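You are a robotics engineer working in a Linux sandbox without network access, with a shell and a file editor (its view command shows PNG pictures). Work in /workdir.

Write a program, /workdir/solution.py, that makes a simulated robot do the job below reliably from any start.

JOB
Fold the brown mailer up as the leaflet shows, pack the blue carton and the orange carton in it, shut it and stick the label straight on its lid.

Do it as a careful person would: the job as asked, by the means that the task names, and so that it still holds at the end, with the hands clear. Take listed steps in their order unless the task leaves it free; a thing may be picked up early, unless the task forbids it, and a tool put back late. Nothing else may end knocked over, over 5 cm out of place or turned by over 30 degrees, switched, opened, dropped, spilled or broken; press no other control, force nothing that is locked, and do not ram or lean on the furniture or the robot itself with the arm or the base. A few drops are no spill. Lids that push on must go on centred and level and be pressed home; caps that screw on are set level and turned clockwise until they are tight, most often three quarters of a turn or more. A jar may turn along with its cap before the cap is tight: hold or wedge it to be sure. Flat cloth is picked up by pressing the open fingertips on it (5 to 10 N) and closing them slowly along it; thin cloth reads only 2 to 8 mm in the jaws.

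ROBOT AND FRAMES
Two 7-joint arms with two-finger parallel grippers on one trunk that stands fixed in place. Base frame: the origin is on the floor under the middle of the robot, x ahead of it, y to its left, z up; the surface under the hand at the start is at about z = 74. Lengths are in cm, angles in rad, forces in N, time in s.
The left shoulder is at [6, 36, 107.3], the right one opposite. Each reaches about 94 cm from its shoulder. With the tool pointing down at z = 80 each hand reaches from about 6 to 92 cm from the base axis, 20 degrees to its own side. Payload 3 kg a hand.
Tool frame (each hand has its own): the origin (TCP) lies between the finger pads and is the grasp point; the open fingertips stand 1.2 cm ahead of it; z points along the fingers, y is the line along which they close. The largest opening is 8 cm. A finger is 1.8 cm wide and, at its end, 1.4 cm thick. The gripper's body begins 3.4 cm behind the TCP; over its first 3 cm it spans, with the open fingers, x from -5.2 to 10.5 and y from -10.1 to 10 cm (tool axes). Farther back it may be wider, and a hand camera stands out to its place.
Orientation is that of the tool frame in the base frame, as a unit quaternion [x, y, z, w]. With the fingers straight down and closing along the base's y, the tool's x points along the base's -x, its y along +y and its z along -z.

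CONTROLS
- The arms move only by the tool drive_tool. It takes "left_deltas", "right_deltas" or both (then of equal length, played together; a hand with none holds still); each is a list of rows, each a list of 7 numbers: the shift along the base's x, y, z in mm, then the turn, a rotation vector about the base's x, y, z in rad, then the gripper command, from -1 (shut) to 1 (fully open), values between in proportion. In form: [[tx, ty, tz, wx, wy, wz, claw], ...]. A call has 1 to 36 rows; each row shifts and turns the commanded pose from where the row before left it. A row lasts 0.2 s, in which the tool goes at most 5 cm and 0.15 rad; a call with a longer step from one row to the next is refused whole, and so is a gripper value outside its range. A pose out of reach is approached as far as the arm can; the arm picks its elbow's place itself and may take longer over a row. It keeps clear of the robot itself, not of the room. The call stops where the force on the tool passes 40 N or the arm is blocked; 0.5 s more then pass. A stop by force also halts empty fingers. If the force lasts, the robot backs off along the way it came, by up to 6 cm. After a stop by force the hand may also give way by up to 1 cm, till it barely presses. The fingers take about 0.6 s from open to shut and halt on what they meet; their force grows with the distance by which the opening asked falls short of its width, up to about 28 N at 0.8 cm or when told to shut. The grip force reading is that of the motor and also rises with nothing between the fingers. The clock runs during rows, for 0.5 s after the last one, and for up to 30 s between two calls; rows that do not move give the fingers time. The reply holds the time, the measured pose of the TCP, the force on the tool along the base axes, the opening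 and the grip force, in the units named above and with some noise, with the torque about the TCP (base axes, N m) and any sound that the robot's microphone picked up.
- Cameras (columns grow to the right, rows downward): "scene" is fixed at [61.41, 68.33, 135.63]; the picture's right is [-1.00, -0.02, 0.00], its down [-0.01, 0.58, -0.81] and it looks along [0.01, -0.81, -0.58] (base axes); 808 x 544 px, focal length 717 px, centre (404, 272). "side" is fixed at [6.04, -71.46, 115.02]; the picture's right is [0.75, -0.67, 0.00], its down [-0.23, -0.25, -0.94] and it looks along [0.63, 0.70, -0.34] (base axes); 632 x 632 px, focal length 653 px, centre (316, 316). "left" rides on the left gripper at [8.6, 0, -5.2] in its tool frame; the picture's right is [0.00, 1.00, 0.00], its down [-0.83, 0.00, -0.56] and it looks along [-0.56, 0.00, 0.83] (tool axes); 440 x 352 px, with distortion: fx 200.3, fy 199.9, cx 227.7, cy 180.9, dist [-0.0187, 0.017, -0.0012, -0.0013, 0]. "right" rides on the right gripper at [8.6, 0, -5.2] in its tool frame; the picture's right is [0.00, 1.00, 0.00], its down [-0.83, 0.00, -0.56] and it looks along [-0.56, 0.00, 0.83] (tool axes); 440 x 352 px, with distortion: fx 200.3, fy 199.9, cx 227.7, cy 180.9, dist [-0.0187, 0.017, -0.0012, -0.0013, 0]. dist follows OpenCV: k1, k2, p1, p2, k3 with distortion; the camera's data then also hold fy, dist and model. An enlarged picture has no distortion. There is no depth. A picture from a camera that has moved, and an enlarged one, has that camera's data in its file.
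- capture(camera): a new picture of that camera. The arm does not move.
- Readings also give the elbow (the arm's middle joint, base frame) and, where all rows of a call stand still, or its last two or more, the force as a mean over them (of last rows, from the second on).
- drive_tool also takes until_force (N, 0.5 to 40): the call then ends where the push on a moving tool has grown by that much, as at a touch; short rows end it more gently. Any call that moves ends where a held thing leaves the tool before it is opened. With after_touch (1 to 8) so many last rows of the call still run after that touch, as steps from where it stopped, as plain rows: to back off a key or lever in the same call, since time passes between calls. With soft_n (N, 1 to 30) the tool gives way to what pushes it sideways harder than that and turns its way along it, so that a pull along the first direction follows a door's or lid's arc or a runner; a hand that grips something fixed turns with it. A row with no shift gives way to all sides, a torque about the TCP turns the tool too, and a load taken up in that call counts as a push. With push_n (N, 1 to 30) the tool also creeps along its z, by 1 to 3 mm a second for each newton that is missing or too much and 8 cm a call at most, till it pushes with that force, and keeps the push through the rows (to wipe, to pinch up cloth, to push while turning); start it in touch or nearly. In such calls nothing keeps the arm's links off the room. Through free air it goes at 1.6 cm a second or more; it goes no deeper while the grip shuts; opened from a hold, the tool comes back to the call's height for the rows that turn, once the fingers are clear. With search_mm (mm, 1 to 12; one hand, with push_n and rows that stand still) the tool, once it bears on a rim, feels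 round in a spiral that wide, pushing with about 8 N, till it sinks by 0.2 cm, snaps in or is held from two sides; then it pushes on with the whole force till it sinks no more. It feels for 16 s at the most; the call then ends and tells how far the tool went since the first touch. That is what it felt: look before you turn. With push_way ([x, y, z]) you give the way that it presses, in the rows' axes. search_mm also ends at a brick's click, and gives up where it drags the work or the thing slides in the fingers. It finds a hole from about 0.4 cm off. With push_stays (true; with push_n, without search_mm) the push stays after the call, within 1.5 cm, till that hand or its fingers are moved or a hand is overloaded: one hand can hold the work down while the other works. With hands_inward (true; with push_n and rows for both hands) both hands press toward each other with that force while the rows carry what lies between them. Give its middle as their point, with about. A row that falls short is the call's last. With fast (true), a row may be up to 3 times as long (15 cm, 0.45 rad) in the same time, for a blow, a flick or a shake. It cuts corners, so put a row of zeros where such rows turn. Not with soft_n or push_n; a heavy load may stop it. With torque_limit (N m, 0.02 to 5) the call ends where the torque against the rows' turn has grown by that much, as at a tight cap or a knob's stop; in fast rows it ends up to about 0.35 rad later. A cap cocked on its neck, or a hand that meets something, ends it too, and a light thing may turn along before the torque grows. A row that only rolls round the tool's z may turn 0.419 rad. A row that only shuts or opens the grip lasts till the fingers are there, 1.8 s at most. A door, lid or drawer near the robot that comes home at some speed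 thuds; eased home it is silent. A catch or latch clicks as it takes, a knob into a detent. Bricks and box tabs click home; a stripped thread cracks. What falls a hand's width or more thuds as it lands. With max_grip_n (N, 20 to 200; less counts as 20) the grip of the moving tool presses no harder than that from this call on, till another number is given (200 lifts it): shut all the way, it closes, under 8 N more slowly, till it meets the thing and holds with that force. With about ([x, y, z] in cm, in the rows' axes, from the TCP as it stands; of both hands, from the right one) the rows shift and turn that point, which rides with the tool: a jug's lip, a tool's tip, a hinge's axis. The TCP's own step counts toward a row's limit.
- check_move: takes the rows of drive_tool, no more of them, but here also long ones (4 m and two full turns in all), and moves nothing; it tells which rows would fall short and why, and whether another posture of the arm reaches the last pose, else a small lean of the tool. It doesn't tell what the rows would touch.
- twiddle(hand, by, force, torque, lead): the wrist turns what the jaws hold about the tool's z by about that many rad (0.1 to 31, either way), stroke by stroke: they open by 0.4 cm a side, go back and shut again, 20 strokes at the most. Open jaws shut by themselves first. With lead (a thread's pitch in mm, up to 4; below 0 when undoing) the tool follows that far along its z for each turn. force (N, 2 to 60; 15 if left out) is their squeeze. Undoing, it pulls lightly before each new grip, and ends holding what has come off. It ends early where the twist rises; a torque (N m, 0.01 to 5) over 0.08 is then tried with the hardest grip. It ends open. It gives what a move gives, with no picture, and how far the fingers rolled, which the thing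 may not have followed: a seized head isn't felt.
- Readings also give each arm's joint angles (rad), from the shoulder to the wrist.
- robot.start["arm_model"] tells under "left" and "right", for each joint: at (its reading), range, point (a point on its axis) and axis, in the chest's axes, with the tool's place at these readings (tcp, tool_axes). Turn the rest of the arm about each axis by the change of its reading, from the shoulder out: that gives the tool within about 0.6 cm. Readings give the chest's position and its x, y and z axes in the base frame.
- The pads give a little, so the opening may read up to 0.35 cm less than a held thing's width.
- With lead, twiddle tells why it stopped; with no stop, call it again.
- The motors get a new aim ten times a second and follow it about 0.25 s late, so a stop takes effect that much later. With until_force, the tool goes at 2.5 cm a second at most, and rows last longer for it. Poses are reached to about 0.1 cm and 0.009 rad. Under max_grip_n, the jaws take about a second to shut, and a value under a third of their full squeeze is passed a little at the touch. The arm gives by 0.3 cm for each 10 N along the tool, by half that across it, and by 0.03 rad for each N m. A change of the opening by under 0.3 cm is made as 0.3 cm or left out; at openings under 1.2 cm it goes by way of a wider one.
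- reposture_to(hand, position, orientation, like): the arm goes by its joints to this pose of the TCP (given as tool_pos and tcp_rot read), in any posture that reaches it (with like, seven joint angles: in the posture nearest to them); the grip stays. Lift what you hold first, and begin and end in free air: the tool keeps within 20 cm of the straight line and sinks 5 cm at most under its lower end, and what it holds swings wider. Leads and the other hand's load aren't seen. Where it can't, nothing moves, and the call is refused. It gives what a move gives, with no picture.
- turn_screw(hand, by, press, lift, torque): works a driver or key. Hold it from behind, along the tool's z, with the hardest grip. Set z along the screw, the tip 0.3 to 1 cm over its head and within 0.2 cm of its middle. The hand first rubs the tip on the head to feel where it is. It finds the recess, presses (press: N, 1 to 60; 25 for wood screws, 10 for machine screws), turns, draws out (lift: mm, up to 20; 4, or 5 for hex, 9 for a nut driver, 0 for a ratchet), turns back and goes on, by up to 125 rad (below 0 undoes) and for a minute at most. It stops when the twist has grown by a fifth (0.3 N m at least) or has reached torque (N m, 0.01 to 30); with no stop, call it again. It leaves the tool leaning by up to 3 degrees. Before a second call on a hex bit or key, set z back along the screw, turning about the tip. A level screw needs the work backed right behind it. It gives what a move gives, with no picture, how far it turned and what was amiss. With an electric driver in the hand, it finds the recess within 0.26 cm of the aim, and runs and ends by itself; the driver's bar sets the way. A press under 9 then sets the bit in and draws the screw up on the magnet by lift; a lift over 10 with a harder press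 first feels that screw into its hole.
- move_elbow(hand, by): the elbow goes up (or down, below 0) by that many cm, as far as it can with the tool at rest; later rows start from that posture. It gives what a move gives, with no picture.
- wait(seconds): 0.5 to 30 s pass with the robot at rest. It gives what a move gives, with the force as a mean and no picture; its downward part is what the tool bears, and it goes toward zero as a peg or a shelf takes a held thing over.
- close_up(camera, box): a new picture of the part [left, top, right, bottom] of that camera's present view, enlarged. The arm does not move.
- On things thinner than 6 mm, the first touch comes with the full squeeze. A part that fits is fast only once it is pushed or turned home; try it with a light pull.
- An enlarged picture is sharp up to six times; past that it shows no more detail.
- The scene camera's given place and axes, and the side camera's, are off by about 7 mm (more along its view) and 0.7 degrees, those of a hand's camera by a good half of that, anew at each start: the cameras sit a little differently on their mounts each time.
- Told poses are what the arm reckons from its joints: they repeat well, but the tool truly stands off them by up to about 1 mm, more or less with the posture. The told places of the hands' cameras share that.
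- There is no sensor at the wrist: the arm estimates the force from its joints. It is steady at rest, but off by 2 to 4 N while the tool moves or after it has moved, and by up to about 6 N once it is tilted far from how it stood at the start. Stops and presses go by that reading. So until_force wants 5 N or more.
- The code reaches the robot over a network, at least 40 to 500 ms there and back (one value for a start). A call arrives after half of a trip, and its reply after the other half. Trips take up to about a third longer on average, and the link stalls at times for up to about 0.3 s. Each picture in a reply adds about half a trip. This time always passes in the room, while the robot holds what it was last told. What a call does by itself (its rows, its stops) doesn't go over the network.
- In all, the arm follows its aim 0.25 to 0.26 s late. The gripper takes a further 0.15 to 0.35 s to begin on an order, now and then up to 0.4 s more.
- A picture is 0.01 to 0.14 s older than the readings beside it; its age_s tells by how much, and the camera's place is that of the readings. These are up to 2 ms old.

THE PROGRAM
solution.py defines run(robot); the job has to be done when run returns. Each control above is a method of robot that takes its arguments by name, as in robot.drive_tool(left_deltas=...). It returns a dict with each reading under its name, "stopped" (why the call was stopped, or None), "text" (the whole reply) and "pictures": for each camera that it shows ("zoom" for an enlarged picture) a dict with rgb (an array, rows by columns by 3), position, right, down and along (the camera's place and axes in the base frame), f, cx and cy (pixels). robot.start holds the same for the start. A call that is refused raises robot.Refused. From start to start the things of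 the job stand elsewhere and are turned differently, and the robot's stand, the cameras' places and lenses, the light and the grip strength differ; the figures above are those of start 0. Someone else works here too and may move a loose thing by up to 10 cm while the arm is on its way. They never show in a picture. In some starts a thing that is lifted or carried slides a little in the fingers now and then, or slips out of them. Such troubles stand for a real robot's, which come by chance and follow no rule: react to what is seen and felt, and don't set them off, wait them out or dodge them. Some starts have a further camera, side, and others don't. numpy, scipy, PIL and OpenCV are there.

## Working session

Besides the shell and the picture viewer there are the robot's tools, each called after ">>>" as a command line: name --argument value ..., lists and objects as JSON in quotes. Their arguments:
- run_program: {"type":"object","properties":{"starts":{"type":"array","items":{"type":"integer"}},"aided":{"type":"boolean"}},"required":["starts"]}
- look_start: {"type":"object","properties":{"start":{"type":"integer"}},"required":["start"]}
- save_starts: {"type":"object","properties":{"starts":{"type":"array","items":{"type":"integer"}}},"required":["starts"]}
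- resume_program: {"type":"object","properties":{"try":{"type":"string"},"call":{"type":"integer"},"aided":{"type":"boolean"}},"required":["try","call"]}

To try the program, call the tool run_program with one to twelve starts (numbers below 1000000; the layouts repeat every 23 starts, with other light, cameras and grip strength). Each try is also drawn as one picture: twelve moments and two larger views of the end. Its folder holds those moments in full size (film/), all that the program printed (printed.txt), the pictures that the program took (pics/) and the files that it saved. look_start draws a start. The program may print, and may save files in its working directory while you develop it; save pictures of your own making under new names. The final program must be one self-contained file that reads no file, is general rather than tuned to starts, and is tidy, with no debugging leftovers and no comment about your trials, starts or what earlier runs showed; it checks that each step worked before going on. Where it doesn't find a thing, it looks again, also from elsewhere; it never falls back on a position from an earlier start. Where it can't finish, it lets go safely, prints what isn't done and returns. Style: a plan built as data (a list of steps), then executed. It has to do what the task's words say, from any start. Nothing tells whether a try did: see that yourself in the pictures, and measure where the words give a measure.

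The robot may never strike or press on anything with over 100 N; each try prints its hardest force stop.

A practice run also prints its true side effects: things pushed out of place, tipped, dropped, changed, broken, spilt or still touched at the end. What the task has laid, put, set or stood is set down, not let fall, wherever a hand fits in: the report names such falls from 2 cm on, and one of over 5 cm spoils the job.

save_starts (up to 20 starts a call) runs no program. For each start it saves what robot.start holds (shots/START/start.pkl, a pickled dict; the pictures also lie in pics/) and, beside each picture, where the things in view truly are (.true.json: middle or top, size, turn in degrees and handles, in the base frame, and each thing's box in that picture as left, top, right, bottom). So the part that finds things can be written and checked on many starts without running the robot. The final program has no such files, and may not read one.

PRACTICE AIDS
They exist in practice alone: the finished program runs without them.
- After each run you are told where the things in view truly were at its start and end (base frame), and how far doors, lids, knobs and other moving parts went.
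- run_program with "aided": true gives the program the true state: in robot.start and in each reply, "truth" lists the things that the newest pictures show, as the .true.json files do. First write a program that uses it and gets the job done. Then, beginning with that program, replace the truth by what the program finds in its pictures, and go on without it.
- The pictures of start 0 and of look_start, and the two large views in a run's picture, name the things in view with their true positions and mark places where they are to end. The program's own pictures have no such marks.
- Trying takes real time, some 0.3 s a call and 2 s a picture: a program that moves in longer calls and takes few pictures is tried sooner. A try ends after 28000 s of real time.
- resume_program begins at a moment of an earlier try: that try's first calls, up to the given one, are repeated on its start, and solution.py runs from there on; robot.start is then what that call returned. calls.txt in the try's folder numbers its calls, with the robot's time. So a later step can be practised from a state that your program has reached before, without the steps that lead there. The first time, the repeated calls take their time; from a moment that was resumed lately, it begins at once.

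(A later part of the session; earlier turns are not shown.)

```bash
cd /workdir && wc -l src/*.py && cat src/p8.py
```

```text
  116 src/p1.py
   69 src/p2.py
  187 src/p3.py
  175 src/p4.py
  125 src/p5.py
  202 src/p6.py
  197 src/p7.py
  522 src/p8.py
   68 src/p9.py
 1661 total

# ---------------------------------------------------------------- the job

TABLE_HEIGHT = 74.0
HOME_X = 63.0
CARTON_SLOTS = {"blue": -4.0, "orange": 2.5}
LABEL_X = 3.0
SIDE_CREASES = ("outer", "top", "inner")
TUCKING = ((46, 87), (50, 90), (54, 98), (58, 107), (62, 114), (65, 114), (68, 108), (72, 102))


class Job:
    """What is known of the things on the table, and the actions that fold and pack the mailer."""

    def __init__(self, robot):
        self.robot, self.arms = robot, Arms(robot)
        self.mounts, self.views, self.overviews = {}, [], 0
        self.box, self.cartons, self.label = {}, {}, None
        self.table = self.obstacles = self.keep_out = self.site = self.bench = self.closing = None
        self.parked, self.clicked, self.locked = set(), set(), set()

    # ------------------------------------------------ moving in the mailer's frame

    def move(self, hand, way, other_way=None, **options):
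        """Move one hand, or both, through right-hand poses of the mailer's frame."""
        frame, ways = Frame(**self.box), {hand: way, OTHER[hand]: other_way}
        self.arms.move({hand: [frame.pose(pose.on(hand)) for pose in way]
                        for hand, way in ways.items() if way}, **options)

    def here(self, hand):
        return Frame(**self.box).local_pose(self.arms.aim[hand]).on(hand)

    def go_home(self):
        """Both hands go up, out and to where their cameras see the mailer."""
        middle = Frame(**self.box).point(SPIN_CENTRE)[1] if self.box else 0
        frame, ways = Frame(HOME_X, np.clip(middle, -26, 10), TABLE_HEIGHT, FACING), {}
        for hand in HANDS:
            now = frame.local_pose(self.arms.aim[hand]).on(hand)
            raised = now.level(max(now.at[2], 14))
            ways[hand] = [frame.pose(pose.on(hand))
                          for pose in (raised, raised.shifted(x=max(20 - raised.at[0], 0)), HOME)]
        try:
            self.arms.move(ways, dwell=0.2)
        except Trouble:
            self.let_go()
            for hand in HANDS:
                self.arms.reposture(hand, ways[hand][-1])
            self.arms.move({hand: way[-1:] for hand, way in ways.items()}, dwell=0.2)
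        for hand in HANDS:
            self.arms.settle(hand)
            self.arms.square_elbow(hand)

    def let_go(self):
        """Open fingers that hold something, and draw each low hand back along its fingers."""
        for hand in HANDS:
            self.arms.settle(hand)
            now = self.arms.pose(hand)
            if now.at[2] < TABLE_HEIGHT + 18:
                gap = min(now.gap + 1.5, 8) if now.gap > 0.15 else 0
                with suppress(Trouble):
                    self.arms.move({hand: [now.opened(gap)]}, dwell=0.6)
                    self.arms.move({hand: [Pose(now.at - 8 * now.rot.apply(Z), now.rot, gap)]}, 8)
                self.arms.settle(hand)

    def hold_down(self, hand, pose, force=16):
        self.confirm(hand)
        self.land(hand, pose, force)

    def land(self, hand, pose, force):
        """Land the open fingertips on the card and keep it pressed to the table."""
        self.move(hand, [pose.shifted(z=0.6)], speed=8)
        self.arms.feel(hand, Frame(**self.box).pose(pose.shifted(z=-0.6).on(hand)))
        self.arms.press(hand, force, 1)

    def take_wall(self, hand, grip, other_way=None):
        """Come from above and in front, and shut the fingers on the front wall."""
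        before = grip.shifted(y=-2).opened(6)
        self.move(hand, [before.shifted(x=8, z=12), before.shifted(z=7)], other_way)
        self.confirm(hand)
        self.move(hand, [before, grip.opened(2)], speed=10)
        self.move(hand, [grip], dwell=0.2)
        if not 0.08 < self.arms.pose(hand).gap < 0.7:
            raise Trouble("the front wall is not between the fingers")

    def leave_wall(self, hand):
        grip = self.here(hand).opened(2)
        self.move(hand, [grip], dwell=0.4)
        self.move(hand, [grip.shifted(y=-0.3, z=3.2), grip.shifted(y=-2, z=7)], speed=12)

    # ------------------------------------------------ looking

    def capture(self, camera):
        self.arms.call(self.robot.capture, camera=camera)
        return View(camera, self.arms.reading["pictures"][camera], self.mounts.get(camera, np.zeros(6)))

    def overview(self):
        """Pictures of the whole table from several places, each time from new ones."""
        views = [self.capture("scene")]
        sway = (0, 8, -8)[self.overviews % 3]
        self.overviews += 1
        for x, y, z, yaw, lean in ((48, 26, 35, 0, 0), (60, 28, 33, 45, 0), (63, 21, 32, 100, 12)):
            self.arms.move({hand: [Pose(vec(x + sway / 2, sway - 5 - s * y, TABLE_HEIGHT + z),
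                                        attitude(s * yaw, 0, s * lean), 8)] for hand, s in SIGN.items()},
                           dwell=0.2)
            views += [self.capture(hand) for hand in HANDS]
        return views

    def survey(self):
        """Find the things, the table and what is in the way, and choose where to work."""
        views = self.overview()
        self.box = find_mailer(views, dict(z=TABLE_HEIGHT, yaw=0), 180)
        self.go_home()
        views += [self.capture(hand) for hand in HANDS]
        self.calibrate(views)
        self.table, edge = find_table(views, TABLE_HEIGHT)
        around = self.table & (room_left(footprint(mailer_solids(self.box))) > 1.5)
        self.cartons = {colour: find_carton(views, colour, TABLE_HEIGHT, around) for colour in CARTON_SLOTS}
        self.label = find_label(views, TABLE_HEIGHT, around)
        cartons = footprint([block(*CARTON)(carton)[0] for carton in self.cartons.values()])
        hidden = around & (from_above(views, "table", TABLE_HEIGHT) == 0) & (room_left(cartons) > 2.5)
        self.obstacles = (ndimage.binary_opening(hidden, iterations=2)
                          | footprint(block(*LABEL, 0)(self.label) + feeder_top(self.label)))
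        self.site, self.bench, self.keep_out = choose_sites(self.box, edge, self.table, self.obstacles, self.cartons)
        self.closing = closing_place(self.site, self.bench, self.obstacles)

    def calibrate(self, views):
        """Fit the flat mailer, and with it the cameras' mounts, to the pictures."""
        fit, match = fit_outline(views, [view.mask("card") for view in views], mailer_solids, self.box,
                                 dict(x=2, y=2, yaw=4) | mount_errors(views, 0.4), (14, 10, 6, 4, 3, 2, 2))
        if match < 0.5:
            raise Trouble("the mailer's outline is not as expected")
        self.box = {name: fit[name] for name in self.box}
        for view in views:
            view.mount = self.mounts[view.camera] = view.mount + [fit[view.camera, i] for i in range(6)]

    def look(self):
        """Measure the mailer's place and folds; if it is not found, search the table and look again."""
        loose = [name for name in PANELS if name in self.box and name not in self.locked]
        for least in (0.55, 0.45, 0.35):
            self.go_home()
            self.views = [self.capture(hand) for hand in HANDS]
            box, match = track_mailer(self.views, self.box, loose)
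            if match > least:
                self.box = box
                return self.note_locks()
            self.box = find_mailer(self.overview(), self.box, 80 if loose else 180)
        raise Trouble("the mailer does not look as it should")

    def note_locks(self):
        """A locked side no longer moves, and with two of them neither do the front and back walls."""
        sides = [side for side in HANDS if self.side_is_locked(side)]
        self.locked = {f"{side} {name}" for side in sides for name in (*SIDE_CREASES, "front ear", "back ear")}
        self.locked |= {"front", "back"} if len(sides) == 2 else set()
        self.box.update(dict.fromkeys(self.locked, 90))

    def confirm(self, *hands):
        """Make sure, just before a touch, that the mailer is still where it was."""
        box, match = fit_mailer([self.capture(hand) for hand in hands], self.box, ())
        if match < 0.25 or not is_near(box, self.box, 0.9, 0.9, 4):
            raise Trouble("the mailer has moved")

    # ------------------------------------------------ cartons

    def pick(self, colour):
        """Take the carton, looking at it from close above until it is seen to stay; returns the grip."""
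        room = room_left(self.obstacles)
        for _ in range(3):
            before = self.cartons[colour]
            above = Frame(**before).pose(carton_grip(before, room)).opened(8).shifted(z=10)
            self.arms.move({"right": [above.level(self.arms.aim["right"].at[2]), above]}, dwell=0.2)
            carton = self.cartons[colour] = self.find_again(colour)
            if math.hypot(carton["x"] - before["x"], carton["y"] - before["y"]) < 2:
                break
        grip = carton_grip(carton, room)
        pose = Frame(**carton).pose(grip)
        wide, tight = pose.opened(min(grip.gap + 2.4, 8)), pose.opened(grip.gap - 0.8)
        self.arms.move({"right": [wide.shifted(z=1.8)]}, 12)
        if self.arms.feel("right", wide, 2.5):
            raise Trouble("a finger has landed on the carton")
        self.capture("right")
        self.arms.move({"right": [tight]}, dwell=0.4)
        self.arms.move({"right": [tight.shifted(z=2)]}, 10)
        self.check_carton_held()
        return grip

    def find_again(self, colour):
        """Where the carton is now, seen from the right hand or else in an overview."""
        around = self.table & ~footprint(mailer_solids(self.box))
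        try:
            return find_carton([self.capture("right")], colour, TABLE_HEIGHT, around)
        except Trouble:
            self.go_home()
            carton = find_carton(self.overview(), colour, TABLE_HEIGHT, around)
            self.go_home()
            return carton

    def check_carton_held(self):
        if self.arms.pose("right").gap < self.arms.aim["right"].gap + 0.3:
            raise Trouble("the carton is not in the fingers")

    def set_down(self, pose):
        self.check_carton_held()
        self.arms.move({"right": [pose.shifted(z=1.2)]}, 8)
        self.arms.feel("right", pose.shifted(z=-0.8))
        landed = self.arms.aim["right"].opened(min(pose.gap + 1.5, 8))
        self.arms.move({"right": [landed]}, dwell=0.4)
        self.arms.move({"right": [landed.shifted(z=2.5)]}, 10)

    def out_of_the_way(self, colour):
        return colour in self.parked or lies_clear(self.cartons[colour], self.keep_out)

    def park(self, colour, grip=None):
        """Put the carton on the nearest free spot that the work does not need."""
        grip, room = grip or self.pick(colour), room_left(self.obstacles)
        held = self.arms.aim["right"].shifted(z=1.5)
        place, _ = parking_place(colour, self.cartons, self.keep_out, self.table, room)
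        goals = [Frame(**dict(place, yaw=place["yaw"] + turn)).pose(grip).opened(held.gap) for turn in (0, 180)]
        goal = max(goals, key=lambda goal: min(comfort("right", goal, room), 1) - (goal.rot * held.rot.inv()).magnitude() / 9)
        self.arms.move({"right": [held, goal.shifted(z=3.5)]})
        self.check_carton_held()
        self.cartons[colour] = place
        self.set_down(goal)
        self.parked.add(colour)

    def is_packed(self, colour):
        return area_seen(self.views, colour, self.box, rectangle(-7.5, 7.5, -5, 5), CARD + CARTON[2]) > 5

    def pack(self, colour):
        """Lower the carton in where the fingers have room, and push it on to its place."""
        slot, grip = CARTON_SLOTS[colour], self.pick(colour)
        if grip.at[2] < 2 or grip.gap > CARTON[0]:
            self.park(colour, grip)
            raise Trouble("the carton had to be brought nearer first")
        goal = Pose(vec(np.clip(slot, -2.5, 2.5), -0.2, 2 + CARD), stance(), grip.gap - 0.8)
        self.move("right", [self.here("right").level(4), goal._replace(at=vec(22, -3, 5))])
        self.check_carton_held()
        self.move("right", [goal._replace(at=vec(18, -2, 8.7)), goal.shifted(y=-1.2).level(8.7), goal.level(7)])
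        self.set_down(Frame(**self.box).pose(goal))
        if slot < goal.at[0]:
            pusher = goal.opened(0).shifted(x=4.3, z=0.2)
            self.move("right", [pusher.shifted(z=2.5), pusher, pusher.shifted(x=slot + 3.65 - pusher.at[0]),
                                pusher.shifted(x=-1.5)], speed=8)
        self.move("right", [self.here("right").level(8), goal.shifted(y=-2).level(14).opened(8)])

    # ------------------------------------------------ the folds

    def slide(self):
        """Cage the flat mailer between two fingertips and slide it toward the table's edge."""
        cage, route = choose_slide(self.box, self.site, room_left(self.obstacles))

        def poses(states, slack):
            holds = {hand: in_nook(states, *hold, slack) for hand, hold in cage.items()}
            return {hand: [hold._replace(at=at) for at in hold.at] for hand, hold in holds.items()}

        self.arms.move({hand: [pose.shifted(z=17), pose.shifted(z=9)] for hand, (pose,) in poses(route[:1], 0.9).items()})
        self.confirm(*cage)
        landing = poses([self.box], 0.9)
        self.arms.move({hand: [pose.shifted(z=1)] for hand, (pose,) in landing.items()}, 12)
        self.arms.move(landing, 2, until_force=8)
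        self.arms.move({hand: way + poses(route[-1:], 0.7)[hand] for hand, way in poses(route, 0.2).items()}, 9)
        self.box.update(route[-1])

    def fold_front(self):
        """Fold the overhanging front wall well past upright, so that it springs back to upright."""
        hand, fold = "right" if self.box["y"] > 0 else "left", self.box.get("front", 0)
        rest, start = on_card(1.5, 1.5, stance(180, back=26)), ramp(fold - 12)
        self.move(hand, [start.shifted(10, -6, 16), start.shifted(0, -6, 10)],
                  [rest.shifted(10, 0, 14), rest.shifted(z=5)])
        self.hold_down(OTHER[hand], rest, 20)
        self.move(hand, [start.shifted(y=-4), start], speed=15)
        self.box.update({"front": 85, "left front ear": -15, "right front ear": -15})
        self.move(hand, [ramp(angle) for angle in steps(fold, 140, 10)], speed=8)
        self.arms.press(hand, 24, 7)
        self.arms.ease_off(hand, 1.5)
        self.move(hand, [self.here(hand).shifted(0, -1.5, 1.5), ramp(80).shifted(0, -3, 6)], speed=12)
        self.arms.ease_off(OTHER[hand])

    def raise_back(self):
        """Tilt the mailer by its front wall, get a finger under the lid, and raise the back wall."""
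        grip, start = wall_grip(3, self.box["front"]), behind_lid(26)
        self.take_wall("left", grip, [Pose(vec(25, 14, 16), stance(), 0), start.shifted(7, 0, 4)])
        self.move("left", [grip.turned(about(Y, tilt), 20 * X) for tilt in (6, 12, 17)],
                  [start.shifted(x=6)], speed=8, dwell=0.4)
        self.box.update({"back": 42, "lid": 5, "left wing": 0, "right wing": 5})
        self.move("right", [start], speed=8)
        resting = grip.turned(about(X, 13), vec(0, -FLOOR_EDGE, -0.2))
        self.move("left", [resting], speed=5, dwell=0.2)
        self.move("left", [resting.opened(3)], dwell=0.4)
        self.move("left", [resting.opened(3).shifted(y=-1.5).level(10), ON_FLOOR.shifted(z=9)], speed=15)
        self.move("left", [ON_FLOOR.shifted(z=2.2)], speed=10)
        self.arms.feel("left", Frame(**self.box).pose(ON_FLOOR.shifted(z=-0.6).on("left")))
        self.arms.press("left", 16, 1.4)
        self.move("right", [*map(behind_lid, steps(26, 92, 9))], speed=10, dwell=2)
        self.move("right", [*map(behind_lid, steps(92, 36, 10)), behind_lid(34).shifted(x=8)], speed=12)
        self.arms.ease_off("left")

    def fold_back(self):
        """Bend the back wall far over by the lid, so that it springs back to upright."""
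        first = max(self.box["back"] + self.box.get("lid", 0) / 2 - 14, 28)
        start = behind_lid(first)
        self.move("left", [ON_FLAP.shifted(z=10), ON_FLAP.shifted(z=5)],
                  [Pose(vec(26, 12, 18), stance(), 0), start.shifted(9, 0, 2)])
        self.hold_down("left", ON_FLAP, 20)
        self.box.update({"back": 86, "left back ear": -15, "right back ear": -15})
        self.move("right", [start.shifted(x=5), *map(behind_lid, steps(first, 147, 8))], speed=9, dwell=7)
        self.move("right", [*map(behind_lid, steps(147, 68, 10)), behind_lid(66).shifted(9, 0, 2)], speed=12)
        self.arms.ease_off("left")

    def carry(self, place):
        """Draw the mailer along by its front wall."""
        grip = wall_grip(3, self.box["front"])
        self.take_wall("right", grip)
        self.move("right", [grip.shifted(z=0.3)], speed=5)
        self.box.update(place)
        self.move("right", [grip.shifted(z=0.3), grip], speed=10, spin=20)
        self.leave_wall("right")

    def fold_ears(self, hand):
        """Sweep this side's ears inward, well past square, while the other hand holds its flap."""
        walls = {end: np.clip(self.box[name], 78, 88) for end, name in ((1, "back"), (-1, "front"))}
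        start = on_ear(1, -30, walls[1])
        self.move(hand, [Pose(vec(24, 6, 18), stance(30, 15), 8), start.shifted(5, 0, 9)],
                  [ON_FLAP.shifted(z=10), ON_FLAP.shifted(z=5)])
        self.hold_down(OTHER[hand], ON_FLAP)
        self.box.update({f"{hand} back ear": 86, f"{hand} front ear": 86})
        self.move(hand, [start.shifted(x=5), start.shifted(x=2.5), start], speed=12)
        self.move(hand, [on_ear(1, fold, walls[1]) for fold in steps(0, 150, 13)], speed=6, dwell=5)
        rest, start = on_ear(1, 78, walls[1]), on_ear(-1, -28, walls[-1])
        self.move(hand, [on_ear(1, fold, walls[1]) for fold in steps(150, 78, 18)]
                  + [rest.shifted(0, -0.5, 2), rest.shifted(1, -1.5, 7)], speed=12)
        self.move(hand, [start.shifted(0, -1, 8), start.shifted(y=-1), start])
        self.move(hand, [on_ear(-1, fold, walls[-1]) for fold in steps(-28, 145, 12)], speed=7, dwell=5)
        self.move(hand, [on_ear(-1, fold, walls[-1]) for fold in steps(145, 70, 18)]
                  + [on_ear(-1, 70, walls[-1]).shifted(z=8)], speed=12)
        self.arms.ease_off(OTHER[hand])

    def side_turn(self, hand):
        """How far the side flap's three creases are folded in all."""
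        return sum(self.box.get(f"{hand} {name}", 0) for name in SIDE_CREASES)

    def side_is_locked(self, hand):
        return hand in self.clicked and self.side_turn(hand) > 240

    def fold_side(self, hand):
        """Fold the side flap over the ears, roll its inner wall down and lock it."""
        outer, turn = self.box.get(f"{hand} outer", 0), self.side_turn(hand)
        self.take_wall(OTHER[hand], SIDE_GRIP)
        if turn < 240:
            self.clicked.discard(hand)
            if self.side_is_locked(OTHER[hand]) or self.box.get("lid", 0) > 2:
                self.nudge_lid(hand, -1, 38)
            else:
                self.nudge_lid(hand, 1, 20)
        self.box.update({f"{hand} {name}": 90 for name in SIDE_CREASES})
        if turn < 100:
            self.hook_flap(hand, (outer + turn) / 2)
        if turn < 240:
            start = flap_roll(80)
            self.move(hand, [start.shifted(4, 0, 4), start.shifted(4, 0, -1.2), start.shifted(-2, 0, -0.5),
                             *map(flap_roll, steps(115, 150, 12))], speed=12)
            self.move(hand, [flap_roll(turn) for turn in steps(150, 240, 7)], speed=5)
        else:
            self.move(hand, [astride_side(8.3, 0, 4).level(12), astride_side(8.3, 0, 4)], speed=12)
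        self.lock_side(hand)

    def nudge_lid(self, hand, way, lean):
        """Push the lid forward, which rights the back wall, or backward, out of a flap's way."""
        start = lid_nudge(way, -28)
        self.move(hand, [start.shifted(10, 0, 4), start.shifted(8, 0, 2), start])
        self.move(hand, [lid_nudge(way, angle) for angle in steps(-28, lean, 12)], speed=8, dwell=2)
        self.move(hand, [lid_nudge(way, angle) for angle in steps(lean, -15, 18)]
                  + [lid_nudge(way, -15).shifted(10, 0, 2)], speed=14)

    def hook_flap(self, hand, first):
        """Tilt the mailer to get a finger under the side flap, and bend the flap over the ears."""
        tilt, pivot = max(14 - first, 0), 9 if self.side_is_locked(OTHER[hand]) else 20

        def finger(turn, angle):
            return flap_hook(turn).turned(about(Y, -angle), -pivot * X)

        def holder(angle):
            return SIDE_GRIP.turned(about(Y, angle), pivot * X)

        start = finger(first, tilt)
        self.move(hand, [start.shifted(4, 0, 7), start.shifted(4, 0, 2)])
        self.move(hand, [start.shifted(4, 0, -0.5)], [holder(angle) for angle in steps(0, tilt, 5)], speed=8, dwell=0.4)
        self.move(hand, [start.shifted(z=-0.5), start], speed=8)
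        shares = steps(0, 1, 0.15)[1:]
        self.move(hand, [finger(first + 55 * share, tilt * (1 - share)) for share in shares],
                  [holder(tilt * (1 - share)) for share in shares], speed=6)
        self.move(hand, [flap_hook(turn) for turn in steps(first + 55, 190, 11)], speed=7, dwell=2)
        self.move(hand, [*map(flap_hook, steps(190, 100, 18)), flap_hook(100).shifted(2, 0, 3.5)], speed=12)

    def lock_side(self, hand):
        """Press the doubled wall's tabs home; if they do not click, again with the back wall righted."""
        holder, clicks = OTHER[hand], self.arms.clicks
        self.press_side(hand)
        if self.arms.clicks == clicks:
            self.leave_wall(holder)
            start = lid_nudge(1, -28)
            self.move(holder, [start.shifted(9, -8, 4), start.shifted(8, 0, 2), start])
            self.move(holder, [lid_nudge(1, angle) for angle in steps(-28, 14, 12)], speed=6)
            self.press_side(hand)
            self.move(holder, [lid_nudge(1, -15), lid_nudge(1, -15).shifted(10, 0, 2)], speed=12)
        if self.arms.clicks > clicks:
            self.clicked.add(hand)
        self.move(hand, [self.here(hand).opened(7)], dwell=0.6)
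        self.move(hand, [astride_side(8.5, 0, 7).level(10)], speed=12)
        if self.here(holder).at[2] < 6:
            self.leave_wall(holder)

    def press_side(self, hand):
        """Squeeze the doubled wall while rocking it, then press it down with the palm."""
        self.move(hand, [astride_side(8.05, -2, 2.3)], speed=3, dwell=0.2)
        self.move(hand, [astride_side(8.2, 3, 1.2), astride_side(8.4, 7, 0.5), astride_side(8.5, 12, 0.3),
                         astride_side(8.5, 0, 0.3)], speed=1, spin=9)
        self.move(hand, [astride_side(8.5, 0, 0.7)], dwell=0.4)
        self.arms.press(hand, 28, 2.4)
        self.arms.ease_off(hand, 0.7)

    def fold_wing(self, hand):
        """Sweep the wing forward and squeeze it against the lid."""
        start = on_wing(-25)
        self.take_wall(OTHER[hand], wall_grip(3).shifted(z=-0.45),
                       [Pose(vec(27, 6, 22), stance(0, 20), 7), start.shifted(8, 0, 6)])
        self.box[f"{hand} wing"] = 85
        self.move(hand, [start.shifted(x=4), start], speed=12)
        self.move(hand, [on_wing(fold) for fold in steps(0, 135, 15)], speed=8)
        self.move(hand, [wing_squeeze(3.6), wing_squeeze(1.9)], speed=5, dwell=1.6)
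        self.move(hand, [on_wing(130), on_wing(100), on_wing(70), on_wing(70).shifted(x=3)], speed=10)
        self.move(hand, [self.here(hand).shifted(x=10)], speed=15)
        self.leave_wall(OTHER[hand])

    def kink_tuck(self):
        """Take the tuck flap deep between the fingers and bend it forward."""
        fold = self.box.get("tuck", 0)
        start = tuck_grip(self.box.get("lid", 0), fold)
        self.move("left", [start.opened(8).shifted(x=10, z=7), start.opened(8).shifted(z=7)])
        self.confirm("left")
        self.box.update(lid=0, tuck=25)
        self.move("left", [start.opened(8)], speed=8)
        self.move("left", [start], dwell=0.2)
        self.move("left", [tuck_grip(-2, angle).shifted(z=-0.3) for angle in steps(fold, 52, 9)],
                  speed=4, spin=20, dwell=2)
        self.move("left", [tuck_grip(-2, 40), tuck_grip(-2, 28)], speed=6)
        self.move("left", [tuck_grip(-2, 28).opened(8)], dwell=0.6)
        self.move("left", [tuck_grip(-2, 28).opened(8).shifted(y=-1.5, z=7)], speed=12)

    def fold_tuck(self):
        """Fold the kinked tuck flap down with the palm."""
        fold = self.box["tuck"]
        start = on_tuck_edge(self.box.get("lid", 0), fold).shifted(z=0.6)
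        self.move("left", [start.shifted(x=10, z=6), start.shifted(z=6)])
        self.confirm("left")
        self.box.update(lid=2, tuck=48)
        self.move("left", [start], speed=8)
        self.move("left", [on_tuck_edge(4, angle) for angle in steps(fold + 10, 90, 9)], speed=3, dwell=1.6)
        self.move("left", [*(on_tuck_edge(4, angle) for angle in (75, 60, 45)), on_tuck_edge(4, 45).shifted(z=7)],
                  speed=10)

    def shut_lid(self):
        """Steer the tuck flap in behind the front wall, against a backstop, and press the lid home."""
        lid, fold = self.box["lid"], self.box["tuck"] - 3
        marks = [(lid + 12 * share ** 1.5, fold + (84 - fold) * share) for share in steps(0, 1, 0.34)]
        marks += [(angle, 85) for angle in range(18, 43, 6) if angle > lid + 14]
        way = [steer(*mark, np.interp(mark[0], [0, 30], [10, 20])) for mark in marks]
        self.move("left", [way[0].shifted(8, 0.5, 5), way[0].shifted(0, 0.5, 4.2)],
                  [Pose(vec(26, 10, 18), stance(0, 20), 0), BACKSTOP.shifted(8, 3, 3), BACKSTOP.shifted(1, 2, 0)])
        self.confirm("left")
        self.box.update(lid=90, tuck=90)
        self.move("left", way, [BACKSTOP.shifted(1, 2, 0)] * min(len(way) - 1, 4) + [BACKSTOP], speed=6)
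        self.move("left", [steer(angle, tuck) for angle, tuck in TUCKING if angle > marks[-1][0]], speed=3.5)
        self.move("left", [lid_push(lid) for lid in (72, 76, 80, 85, 89)], speed=5)
        self.move("left", [lid_push(89).level(12)], [BACKSTOP.shifted(1, 2, 0), BACKSTOP.shifted(10, 3, 6)], speed=10)
        thumb = Pose(vec(-1, -3.5, 6.65), stance(90), 0)
        self.move("left", [thumb.level(10), thumb], speed=6, dwell=2)

    # ------------------------------------------------ the label

    def label_is_on(self):
        return area_seen(self.views, "white", self.box, rectangle(-1, 7, -5, 5), LID_HINGE[2]) > 18

    def take_label(self):
        """Pinch the label's overhanging end and peel it off its feeder."""
        def pinch(y, z, gap):
            rot = about(X, 33) * stance(-90)
            return Frame(**self.label).pose(Pose(vec(0, y, z) + gap / 2 * about(X, 33).apply(Y), rot, gap))

        above = Frame(**self.label).pose(Pose(vec(-2, -3, 14), about(X, 14) * stance(-90), 8))
        self.arms.move({"left": [above]}, dwell=0.2)
        view = self.capture("left")
        self.label = find_label([view], self.box["z"], self.table)
        self.label, _ = fit_label([view], block(*LABEL, 0), self.label, dict(x=1, y=1, yaw=6))
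        self.arms.move({"left": [pinch(-8, 8, 2.8), pinch(-8, 0.1, 2.8)]})
        self.arms.move({"left": [pinch(-3.9, 0.1, 2.8)]}, 5)
        self.arms.move({"left": [pinch(-3.5, 0.8, 1.6)]}, 2, dwell=0.4)
        self.arms.move({"left": [pinch(-3.3, 1.4, 0)]}, 2, dwell=0.4)
        self.arms.move({"left": [pinch(-3.5, 2.5, 0), pinch(-4, 4.5, 0), pinch(-5, 7.5, 0), pinch(-6, 10.5, 0)]}, 3)
        self.arms.move({"left": [above.opened(0)]}, dwell=0.4)
        self.capture("left")

    def stick_label(self):
        """Lay the label from its free end, hold it down, let go and press it on."""
        self.take_label()
        laid = label_laying(1, -LABEL_X, 7.7)
        start = label_laying(0, -LABEL_X, 7.7)
        self.move("left", [Pose(vec(0, -3, 21), stance(90), 0), start.shifted(z=6)],
                  [dab(LABEL_X, 2.5).shifted(16, 6, 10)])
        self.confirm("left", "right")
        self.move("left", [start.shifted(z=1)], speed=8)
        self.move("left", [start, laid], speed=3)
        hold = dab(LABEL_X, 2.3)
        self.move("right", [hold.shifted(6, 3, 4), hold.shifted(z=1)])
        self.move("right", [hold.shifted(z=-0.25)], speed=2, dwell=0.6)
        opened = laid.shifted(0, 0.55, 0.45).opened(1.4)
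        self.move("left", [opened], speed=2, dwell=0.6)
        self.move("left", [opened.shifted(y=-3.5)], speed=2)
        self.move("left", [opened.shifted(0, -8, 5), HOME.opened(0)], speed=15)
        for x, y in ((0, 0), (0, -2.6), (-1.4, -2.6), (1.4, -2.6), (1.4, 2.6), (-1.4, 2.6)):
            press = dab(LABEL_X + x, y)
            self.move("right", [self.here("right").shifted(z=1), press.shifted(z=0.7), press.shifted(z=-0.3)],
                      speed=5, dwell=0.4)
```

```bash
cd /workdir && cat src/p9.py src/p5.py src/p7.py
```

```text
# ---------------------------------------------------------------- the plan

Step = namedtuple("Step", "title action done tries", defaults=(3,))


def make_plan(job):
    """The steps in their order, each with the test that tells whether it has been achieved."""
    def folded(least, *panels):
        return lambda: all(job.box.get(panel, 0) > least for panel in panels)

    plan = [Step("find the things", job.survey, lambda: job.keep_out is not None)]
    plan += [Step(f"move the {colour} carton aside", partial(job.park, colour), partial(job.out_of_the_way, colour))
             for colour in CARTON_SLOTS]
    plan += [
        Step("slide the mailer to the table's edge", job.slide, lambda: is_near(job.box, job.site, 0.9, 2.5, 4.5), 8),
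        Step("fold the front wall up", job.fold_front, folded(72, "front")),
        Step("raise the back wall", job.raise_back, folded(28, "back")),
        Step("fold the back wall up", job.fold_back, folded(74, "back")),
        Step("draw the mailer to the bench", lambda: job.carry(job.bench), lambda: is_near(job.box, job.bench, 2, 3, 5)),
    ]
    plan += [Step(f"fold the {side} ears in", partial(job.fold_ears, side),
                  folded(62, f"{side} front ear", f"{side} back ear")) for side in HANDS[::-1]]
    plan += [Step(f"fold and lock the {side} side", partial(job.fold_side, side), partial(job.side_is_locked, side))
             for side in HANDS]
    plan += [Step(f"pack the {colour} carton", partial(job.pack, colour), partial(job.is_packed, colour))
             for colour in CARTON_SLOTS]
    plan += [Step(f"fold the {side} wing", partial(job.fold_wing, side), folded(62, f"{side} wing"))
             for side in HANDS]
    plan += [
        Step("draw the mailer to the middle", lambda: job.carry(job.closing),
             lambda: is_near(job.box, job.closing, 2, 2.5, 7)),
        Step("kink the tuck flap", job.kink_tuck, folded(17, "tuck")),
        Step("fold the tuck flap", job.fold_tuck, folded(38, "tuck")),
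        Step("shut the lid", job.shut_lid, folded(82, "lid")),
        Step("stick the label on", job.stick_label, job.label_is_on),
    ]
    return plan


def carry_out(job, step):
    """Try a step until it is seen to be achieved."""
    for _ in range(step.tries):
        if step.done():
            return
        try:
            step.action()
        except Trouble as trouble:
            print(f"Could not {step.title} this time: {trouble}.")
            job.let_go()
        if job.box:
            job.look()
    if not step.done():
        raise Trouble("every try has failed")


def run(robot):
    job = Job(robot)
    plan = make_plan(job)
    for number, step in enumerate(plan):
        try:
            carry_out(job, step)
        except Trouble as trouble:
            print(f"Stopped: {trouble}. Not done: {'; '.join(step.title for step in plan[number:])}.")
            with suppress(Trouble):
                job.let_go()
            return
    print("The mailer is folded, packed, shut and labelled.")

# ---------------------------------------------------------------- the arms

ROW_TIME = 0.2
ROWS_PER_CALL = 36


def shoulder(hand):
    return vec(6, -36 * SIGN[hand])


def spare_reach(hand, pose):
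    """How much farther from the shoulder the wrist could go."""
    x, y, z = pose.rot.inv().apply(vec(*shoulder(hand), 107.3) - pose.at).T
    return 71.9 - np.hypot(np.hypot(x, y) - 8.8, z + 21)


def blend(hand, first, last, share):
    """A pose on the way between two poses; the fingers take their last opening at once."""
    start, end = yaw_and_lean(hand, first.rot), yaw_and_lean(hand, last.rot)
    return Pose(first.at + (last.at - first.at) * share,
                attitude(*(start + (end - start) * share)), last.gap)


def duration(hand, first, last, speed, spin):
    turns = [blend(hand, first, last, share).rot for share in np.linspace(0, 1, 7)]
    sharpest = max((b * a.inv()).magnitude() for a, b in zip(turns, turns[1:]))
    return max(np.linalg.norm(last.at - first.at) / speed, math.degrees(sharpest) * 6 / spin)


def row(first, last):
    shift, turn = (last.at - first.at) * 10, (last.rot * first.rot.inv()).as_rotvec()
    return [float(value) for value in (*shift, *turn, np.clip(last.gap / 4 - 1, -1, 1))]


class Arms:
    """Takes the hands through poses of the base frame and keeps the newest readings."""

    def __init__(self, robot):
        self.robot, self.reading, self.clicks = robot, robot.start, 0
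        self.aim = {hand: self.pose(hand) for hand in HANDS}

    def pose(self, hand):
        return Pose(vec(*self.reading[f"{hand}_tool_pos"]),
                    Rotation.from_quat(self.reading[f"{hand}_tcp_rot"]),
                    self.reading[f"{hand}_grip_width"])

    def settle(self, hand):
        """Count the next rows from where the hand really is."""
        self.aim[hand] = self.pose(hand).opened(self.aim[hand].gap)

    def call(self, control, **arguments):
        """Run one control; returns why it ended early, if it did."""
        try:
            reply = control(**arguments)
        except self.robot.Refused as refusal:
            raise Trouble(f"the robot refused: {refusal}") from None
        self.reading = {**self.reading, **reply}
        self.clicks += str(reply.get("heard")).count("click")
        return reply["stopped"] or ("a pose is out of reach" if "out of reach" in reply["text"] else None)

    def move(self, ways, speed=22, spin=42, dwell=0, **options):
        """Take each hand through its list of poses, the hands keeping step with each other."""
        track = [{hand: self.aim[hand] for hand in ways}]
        for index in range(max(map(len, ways.values()))):
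            legs = {hand: (hand, track[-1][hand], way[min(index, len(way) - 1)])
                    for hand, way in ways.items()}
            seconds = max(duration(*leg, speed, spin) for leg in legs.values())
            track += [{hand: blend(*leg, share) for hand, leg in legs.items()}
                      for share in steps(0, 1, ROW_TIME / max(seconds, 1e-3))[1:]]
        track += track[-1:] * round(dwell / ROW_TIME)
        for first in range(0, len(track) - 1, ROWS_PER_CALL):
            part = track[first:first + ROWS_PER_CALL + 1]
            rows = {f"{hand}_deltas": [row(a[hand], b[hand]) for a, b in zip(part, part[1:])]
                    for hand in ways}
            stop = self.call(self.robot.drive_tool, **rows, **options)
            self.aim.update(part[-1])
            if stop:
                for hand in ways:
                    self.settle(hand)
                if "left the tool" not in stop:
                    raise Trouble(stop)
                rest = track[first + int(re.search(r"row (\d+)", stop)[1]):]
                self.move({hand: [poses[hand] for poses in rest] for hand in ways},
                          speed, spin, **options)
                return

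    def feel(self, hand, goal, speed=1.5):
        """Move toward the goal until the hand meets something; tells whether it did."""
        try:
            self.move({hand: [goal]}, speed, until_force=6)
        except Trouble:
            return True
        return False

    def press(self, hand, force, seconds, way=-Z):
        """Push with this force, and keep pushing after the call."""
        rows = [row(self.aim[hand], self.aim[hand])] * min(round(seconds / ROW_TIME), ROWS_PER_CALL)
        stop = self.call(self.robot.drive_tool, **{f"{hand}_deltas": rows}, push_n=force,
                         push_way=[float(part) for part in way], push_stays=True)
        self.settle(hand)
        if stop:
            raise Trouble(stop)

    def ease_off(self, hand, rise=2.5):
        """End a push by lifting the hand."""
        self.move({hand: [self.aim[hand].shifted(z=rise)]}, 10, dwell=0.2)
        self.settle(hand)

    def wait(self, seconds):
        self.call(self.robot.wait, seconds=seconds)

    def square_elbow(self, hand):
        """Bring the elbow back over the line from shoulder to hand, if it has drifted."""
        if abs(self.reading[f"{hand}_joint angles"][2]) > 0.45:
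            self.reposture(hand, self.aim[hand])

    def reposture(self, hand, pose):
        out = pose.at[:2] - shoulder(hand)
        bearing = math.atan2(out[1], out[0])
        roll = bearing - math.radians(yaw_and_lean(hand, pose.rot)[0])
        like = [SIGN[hand] * bearing, 0.2, 0, 1.95, 0, 1.0, SIGN[hand] * roll]
        self.call(self.robot.reposture_to, hand=hand, position=pose.at.tolist(),
                  orientation=pose.rot.as_quat().tolist(), like=like)
        self.settle(hand)

# ---------------------------------------------------------------- where to work

FACING = -90
OVERHANG_SETBACK = 6.7
BENCH_DISTANCES = (57, 58.5, 61)
SPIN_CENTRE = vec(0, 6.3, 0)
NOOKS = {"front": (13.55, -5.3), "back": (13.55, 5.3), "tuck": (7.25, 21.15)}
NOOK_PAIRS = [("front", "back"), ("back", "front"), ("front", "tuck"), ("tuck", "front")]
HAND_OUTLINE = np.array([(x, y, -3.4) for x in (-2.9, 2.9) for y in steps(-10.3, 10.3, 2.5)]
                        + [(x, y, -5) for x in steps(-5.3, 11.3, 2.5) for y in (-1.5, 1.5)])
SOLE_HEIGHT = 0.11
SOLE = np.array([(x, y, 1.2) for x in steps(-0.9, 0.9, 0.15) for y in steps(-1.35, 1.35, 0.15)])

# What the mailer and the hands sweep over, at the table's edge and at the bench: first
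# at the height of tall things, then at the height of the cartons.
EDGE_SWEEP = [rectangle(-31, 0, -3, 3), rectangle(-25, 22, -11, 11), rectangle(0, 32, 0, 28)]
BENCH_SWEEP = [rectangle(-31, 31, -7, 5), rectangle(-26, 26, -13, 13), rectangle(0, 30, 0, 22)]
CLOSING_SWEEP = [rectangle(-11, 11, -13, 13), rectangle(0, 30, 0, 22)]
EDGE_LOW_SWEEP = [rectangle(0, 28, 10, 20.5)]
CARRY_SWEEP = [rectangle(-21, 21, -6, 7)]
BENCH_LOW_SWEEP = [rectangle(-20, 21, -13, 16), rectangle(0, 30, -3.5, 2.5)]


def room_left(taken):
    return ndimage.distance_transform_edt(~taken) * CELL


def swept(outlines, *states):
    """The cells under these outlines as their frame goes straight from state to state."""
    return footprint([np.vstack([Frame(**state).point(prism(outline, 0, 0)) for state in states])
                      for outline in outlines])


def slide_route(box, site):
    """The flat mailer's states as it is shifted, turned on a spot within easy reach, and put on the site."""
    def line(first, last):
        return np.linspace(first, last, 1 + math.ceil(np.linalg.norm(last - first) / 1.5))

    start, end = (Frame(**state).point(SPIN_CENTRE) for state in (box, site))
    turn = wrap(site["yaw"] - box["yaw"])
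    spot = end - X * np.clip(end[0] - 55, 0, 6) * (abs(turn) > 15)
    marks = [(centre, box["yaw"]) for centre in line(start, spot)]
    marks += [(spot, box["yaw"] + angle) for angle in steps(0, turn, 4)[1:]]
    marks += [(centre, box["yaw"] + turn) for centre in line(spot, end)[1:]]
    return [dict(zip("xyz", centre - about(Z, yaw).apply(SPIN_CENTRE)), yaw=yaw) for centre, yaw in marks]


def slide_sweep(box, site):
    flat = np.vstack([panel.corners for panel in PANELS.values()])
    return footprint([Frame(**state).point(flat) for state in slide_route(box, site)])


def closing_place(site, bench, obstacles):
    """A free place near the bench at which the left hand reaches over the upright lid."""
    places = [dict(bench, x=max(site["x"], BENCH_DISTANCES[0]), y=max(bench["y"], y)) for y in (-5, -7, -9)]
    return min(places, key=lambda place: (swept(CLOSING_SWEEP, place) & obstacles).sum())


def carton_keep_out(site, bench):
    """Where no carton may lie: in the way of the folding, or to be fetched past the upright lid."""
    lid = Frame(**bench).point([12, 6, 0])[:2] - shoulder("right")
    out = GRID - shoulder("right")
    reach = np.linalg.norm(out, axis=2)
    along, beside = out @ lid / reach, out @ [lid[1], -lid[0]] / reach
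    return (swept(EDGE_LOW_SWEEP, site) | swept(CARRY_SWEEP, site, bench) | swept(BENCH_LOW_SWEEP, bench)
            | ((along < reach) & (beside < 6)) | (reach > 83) | (reach < 35))


def carton_with(margin):
    return block(CARTON[0] + 2 * margin, CARTON[1] + 2 * margin, CARTON[2])


def lies_clear(carton, keep_out):
    return not (footprint(carton_with(0.3)(carton)) & keep_out).any()


def parking_place(colour, cartons, keep_out, table, room):
    """The nearest place for this carton off the cells to be kept free, and what speaks against it."""
    carton = cartons[colour]
    others = footprint([carton_with(2)(other)[0] for name, other in cartons.items() if name != colour])
    drawbacks = (keep_out + 20 * (others | ~table)) * CELL ** 2
    costs = np.array([covered(drawbacks, carton_with(1), yaw) for yaw in (0, 90)])
    costs += np.linalg.norm(GRID - [carton["x"], carton["y"]], axis=2) / 30 + (12 - room).clip(0)
    costs += 5 * (np.linalg.norm(GRID - shoulder("right"), axis=2) - 75).clip(0)
    turn, *cell = np.unravel_index(costs.argmin(), costs.shape)
    return dict(zip("xy", GRID[tuple(cell)]), z=carton["z"], yaw=90 * turn), costs.min()


def choose_sites(box, edge, table, obstacles, cartons):
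    """The mailer's place at the table's edge, its place for the later folds, and the cells they need."""
    choices, room = [], room_left(obstacles)
    for y in (*range(-30, -1, 2), *range(2, 15, 2)):
        site = dict(x=edge + OVERHANG_SETBACK, y=y, z=box["z"], yaw=FACING)
        on_the_way = slide_sweep(box, site)
        for x in {max(site["x"], x) for x in BENCH_DISTANCES}:
            bench = dict(site, x=x)
            blocked = (on_the_way | swept(EDGE_SWEEP, site) | swept(BENCH_SWEEP, site, bench)) & obstacles
            keep_out, places = on_the_way | carton_keep_out(site, bench) | ~table, dict(cartons)
            cost = blocked.sum() / 2 + 0.3 * abs(abs(y) - 8) + 0.5 * abs(x - 58)
            for colour in cartons:
                if not lies_clear(cartons[colour], keep_out):
                    places[colour], drawback = parking_place(colour, places, keep_out, table, room)
                    cost += 1 + 2 * drawback
            choices.append((cost, site, bench, keep_out))
    return min(choices, key=lambda choice: choice[0])[1:]


def comfort(hand, pose, room):
    """By about how many cm a low hand keeps within reach and off tall things; it may have many places."""
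    reach = np.linalg.norm(pose.at[..., :2] - shoulder(hand), axis=-1)
    yaw = yaw_and_lean(hand, pose.rot)[0] * SIGN[hand]
    clearance = value_at(room, pose.at[..., None, :] + pose.rot.apply(HAND_OUTLINE)).min(-1)
    margin = np.min([reach - 30, spare_reach(hand, pose) - 1.2, clearance - 1], 0)
    return np.minimum(margin, min(yaw + 50, 225 - yaw) / 5)


def in_nook(states, nook, side, rot, slack):
    """Closed fingertips on the table, in a concave corner of the flat mailer, for each of its states."""
    sole = rot.apply(SOLE)
    depth = sole[:, 2].min()
    sole = sole[sole[:, 2] < depth + 0.2] * [1, 1, 0]
    corner = vec(SIGN[side] * NOOKS[nook][0], NOOKS[nook][1], 0)
    x, y, z, yaw = np.array([[state[name] for name in ("x", "y", "z", "yaw")] for state in states]).T
    turns = Rotation.from_rotvec(np.outer(np.radians(yaw), Z)).as_matrix()
    outward = np.sign(corner)
    offsets = outward * (slack - (sole @ turns * outward).min(1))
    return Pose(np.c_[x, y, z - depth + SOLE_HEIGHT] + np.einsum("nij,nj->ni", turns, corner + offsets), rot, 0)


def stretch_kept(margins):
    """For how many states the margins stay positive, and the least margin among them."""
    margins = np.minimum.accumulate(margins)
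    return (margins >= 0).sum(), margins[margins >= 0].min(initial=3)


def best_hold(route, room, hand, nook, side, rots=None):
    """The hold in this nook that the hand can keep longest, with its margins and places."""
    holds = []
    for rot in rots or [attitude(SIGN[hand] * yaw) for yaw in (0, 30, 60, 90, 120, 150, 180, -30)]:
        pose = in_nook(route, nook, side, rot, 0.9)
        margins = comfort(hand, pose, room)
        holds.append((stretch_kept(margins), (nook, side, rot), margins, pose.at[:, :2]))
    return max(holds, key=lambda hold: hold[0])[1:]


def choose_cage(route, room):
    """The two opposite nooks by which the hands take the mailer farthest along its route.

    Returns each hand's nook, side and orientation, and the part of the route that they cover.
    """
    def beside_arm(hand, own, other):
        arm, out = own - shoulder(hand), other - shoulder(hand)
        return SIGN[hand] * (arm[:, 0] * out[:, 1] - arm[:, 1] * out[:, 0]) / np.linalg.norm(arm, axis=1)

    cages = []
    for nooks, sides in product(NOOK_PAIRS, (HANDS, HANDS[::-1])):
        holds, margins, (left, right) = zip(*map(partial(best_hold, route, room), HANDS, nooks, sides))
        apart = np.maximum(beside_arm("left", left, right), beside_arm("right", right, left))
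        cages.append((stretch_kept(np.min([*margins, apart - 17], 0)), dict(zip(HANDS, holds))))
    (count, _), cage = max(cages, key=lambda cage: cage[0])
    return cage, route[:count]


def choose_slide(box, site, room):
    """A cage if one makes headway; else one finger's short push toward the middle, after which one does."""
    whole = slide_route(box, site)
    cage, route = choose_cage(whole, room)
    if len(route) >= min(len(whole), 4):
        return cage, route
    pushes = []
    for hand, nook, side, lean in product(HANDS, NOOKS, HANDS, (0, 9, 18)):
        way = Frame(**box).turn.apply(SPIN_CENTRE - [SIGN[side] * NOOKS[nook][0], NOOKS[nook][1], 0])
        route = [dict(box, x=box["x"] + x, y=box["y"] + y)
                 for x, y, _ in np.outer(steps(0, 5.5, 1.5), way / np.linalg.norm(way))]
        leaning = [about(Z, math.degrees(math.atan2(way[1], way[0]))) * attitude(yaw, lean) for yaw in (0, 180)]
        hold, margins, _ = best_hold(route, room, hand, nook, side, lean and leaning)
        if margins.min() >= 0 and room[footprint(mailer_solids(route[-1]))].min() > 0:
            onward = choose_cage(slide_route(route[-1], site), room)[1]
            distance = math.hypot(route[-1]["x"] - site["x"], route[-1]["y"] - site["y"])
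            pushes.append((len(onward) - lean / 9 - distance, {hand: hold}, route))
    if not pushes:
        raise Trouble("there is no room for a finger beside the mailer")
    return max(pushes, key=lambda push: push[0])[1:]


def carton_grip(carton, room):
    """The right hand's best grip, in the carton's frame: upright across its short side if possible."""
    def merit(grip):
        pose = Frame(**carton).pose(grip)
        yaw, *lean = yaw_and_lean("right", pose.rot)
        return (min(comfort("right", pose, room), 1) - abs(yaw - 30) / 900
                - np.linalg.norm(lean) / 60 - 0.3 * (grip.gap > CARTON[0]))

    return max((Pose(about(Z, yaw).apply([0, -0.4 + lean / 25, 2 - lean / 150]),
                     about(Z, yaw) * stance(back=lean), CARTON[yaw // 90 % 2])
                for yaw in (0, 90, 180, 270) for lean in (0, 20, 34)), key=merit)
```

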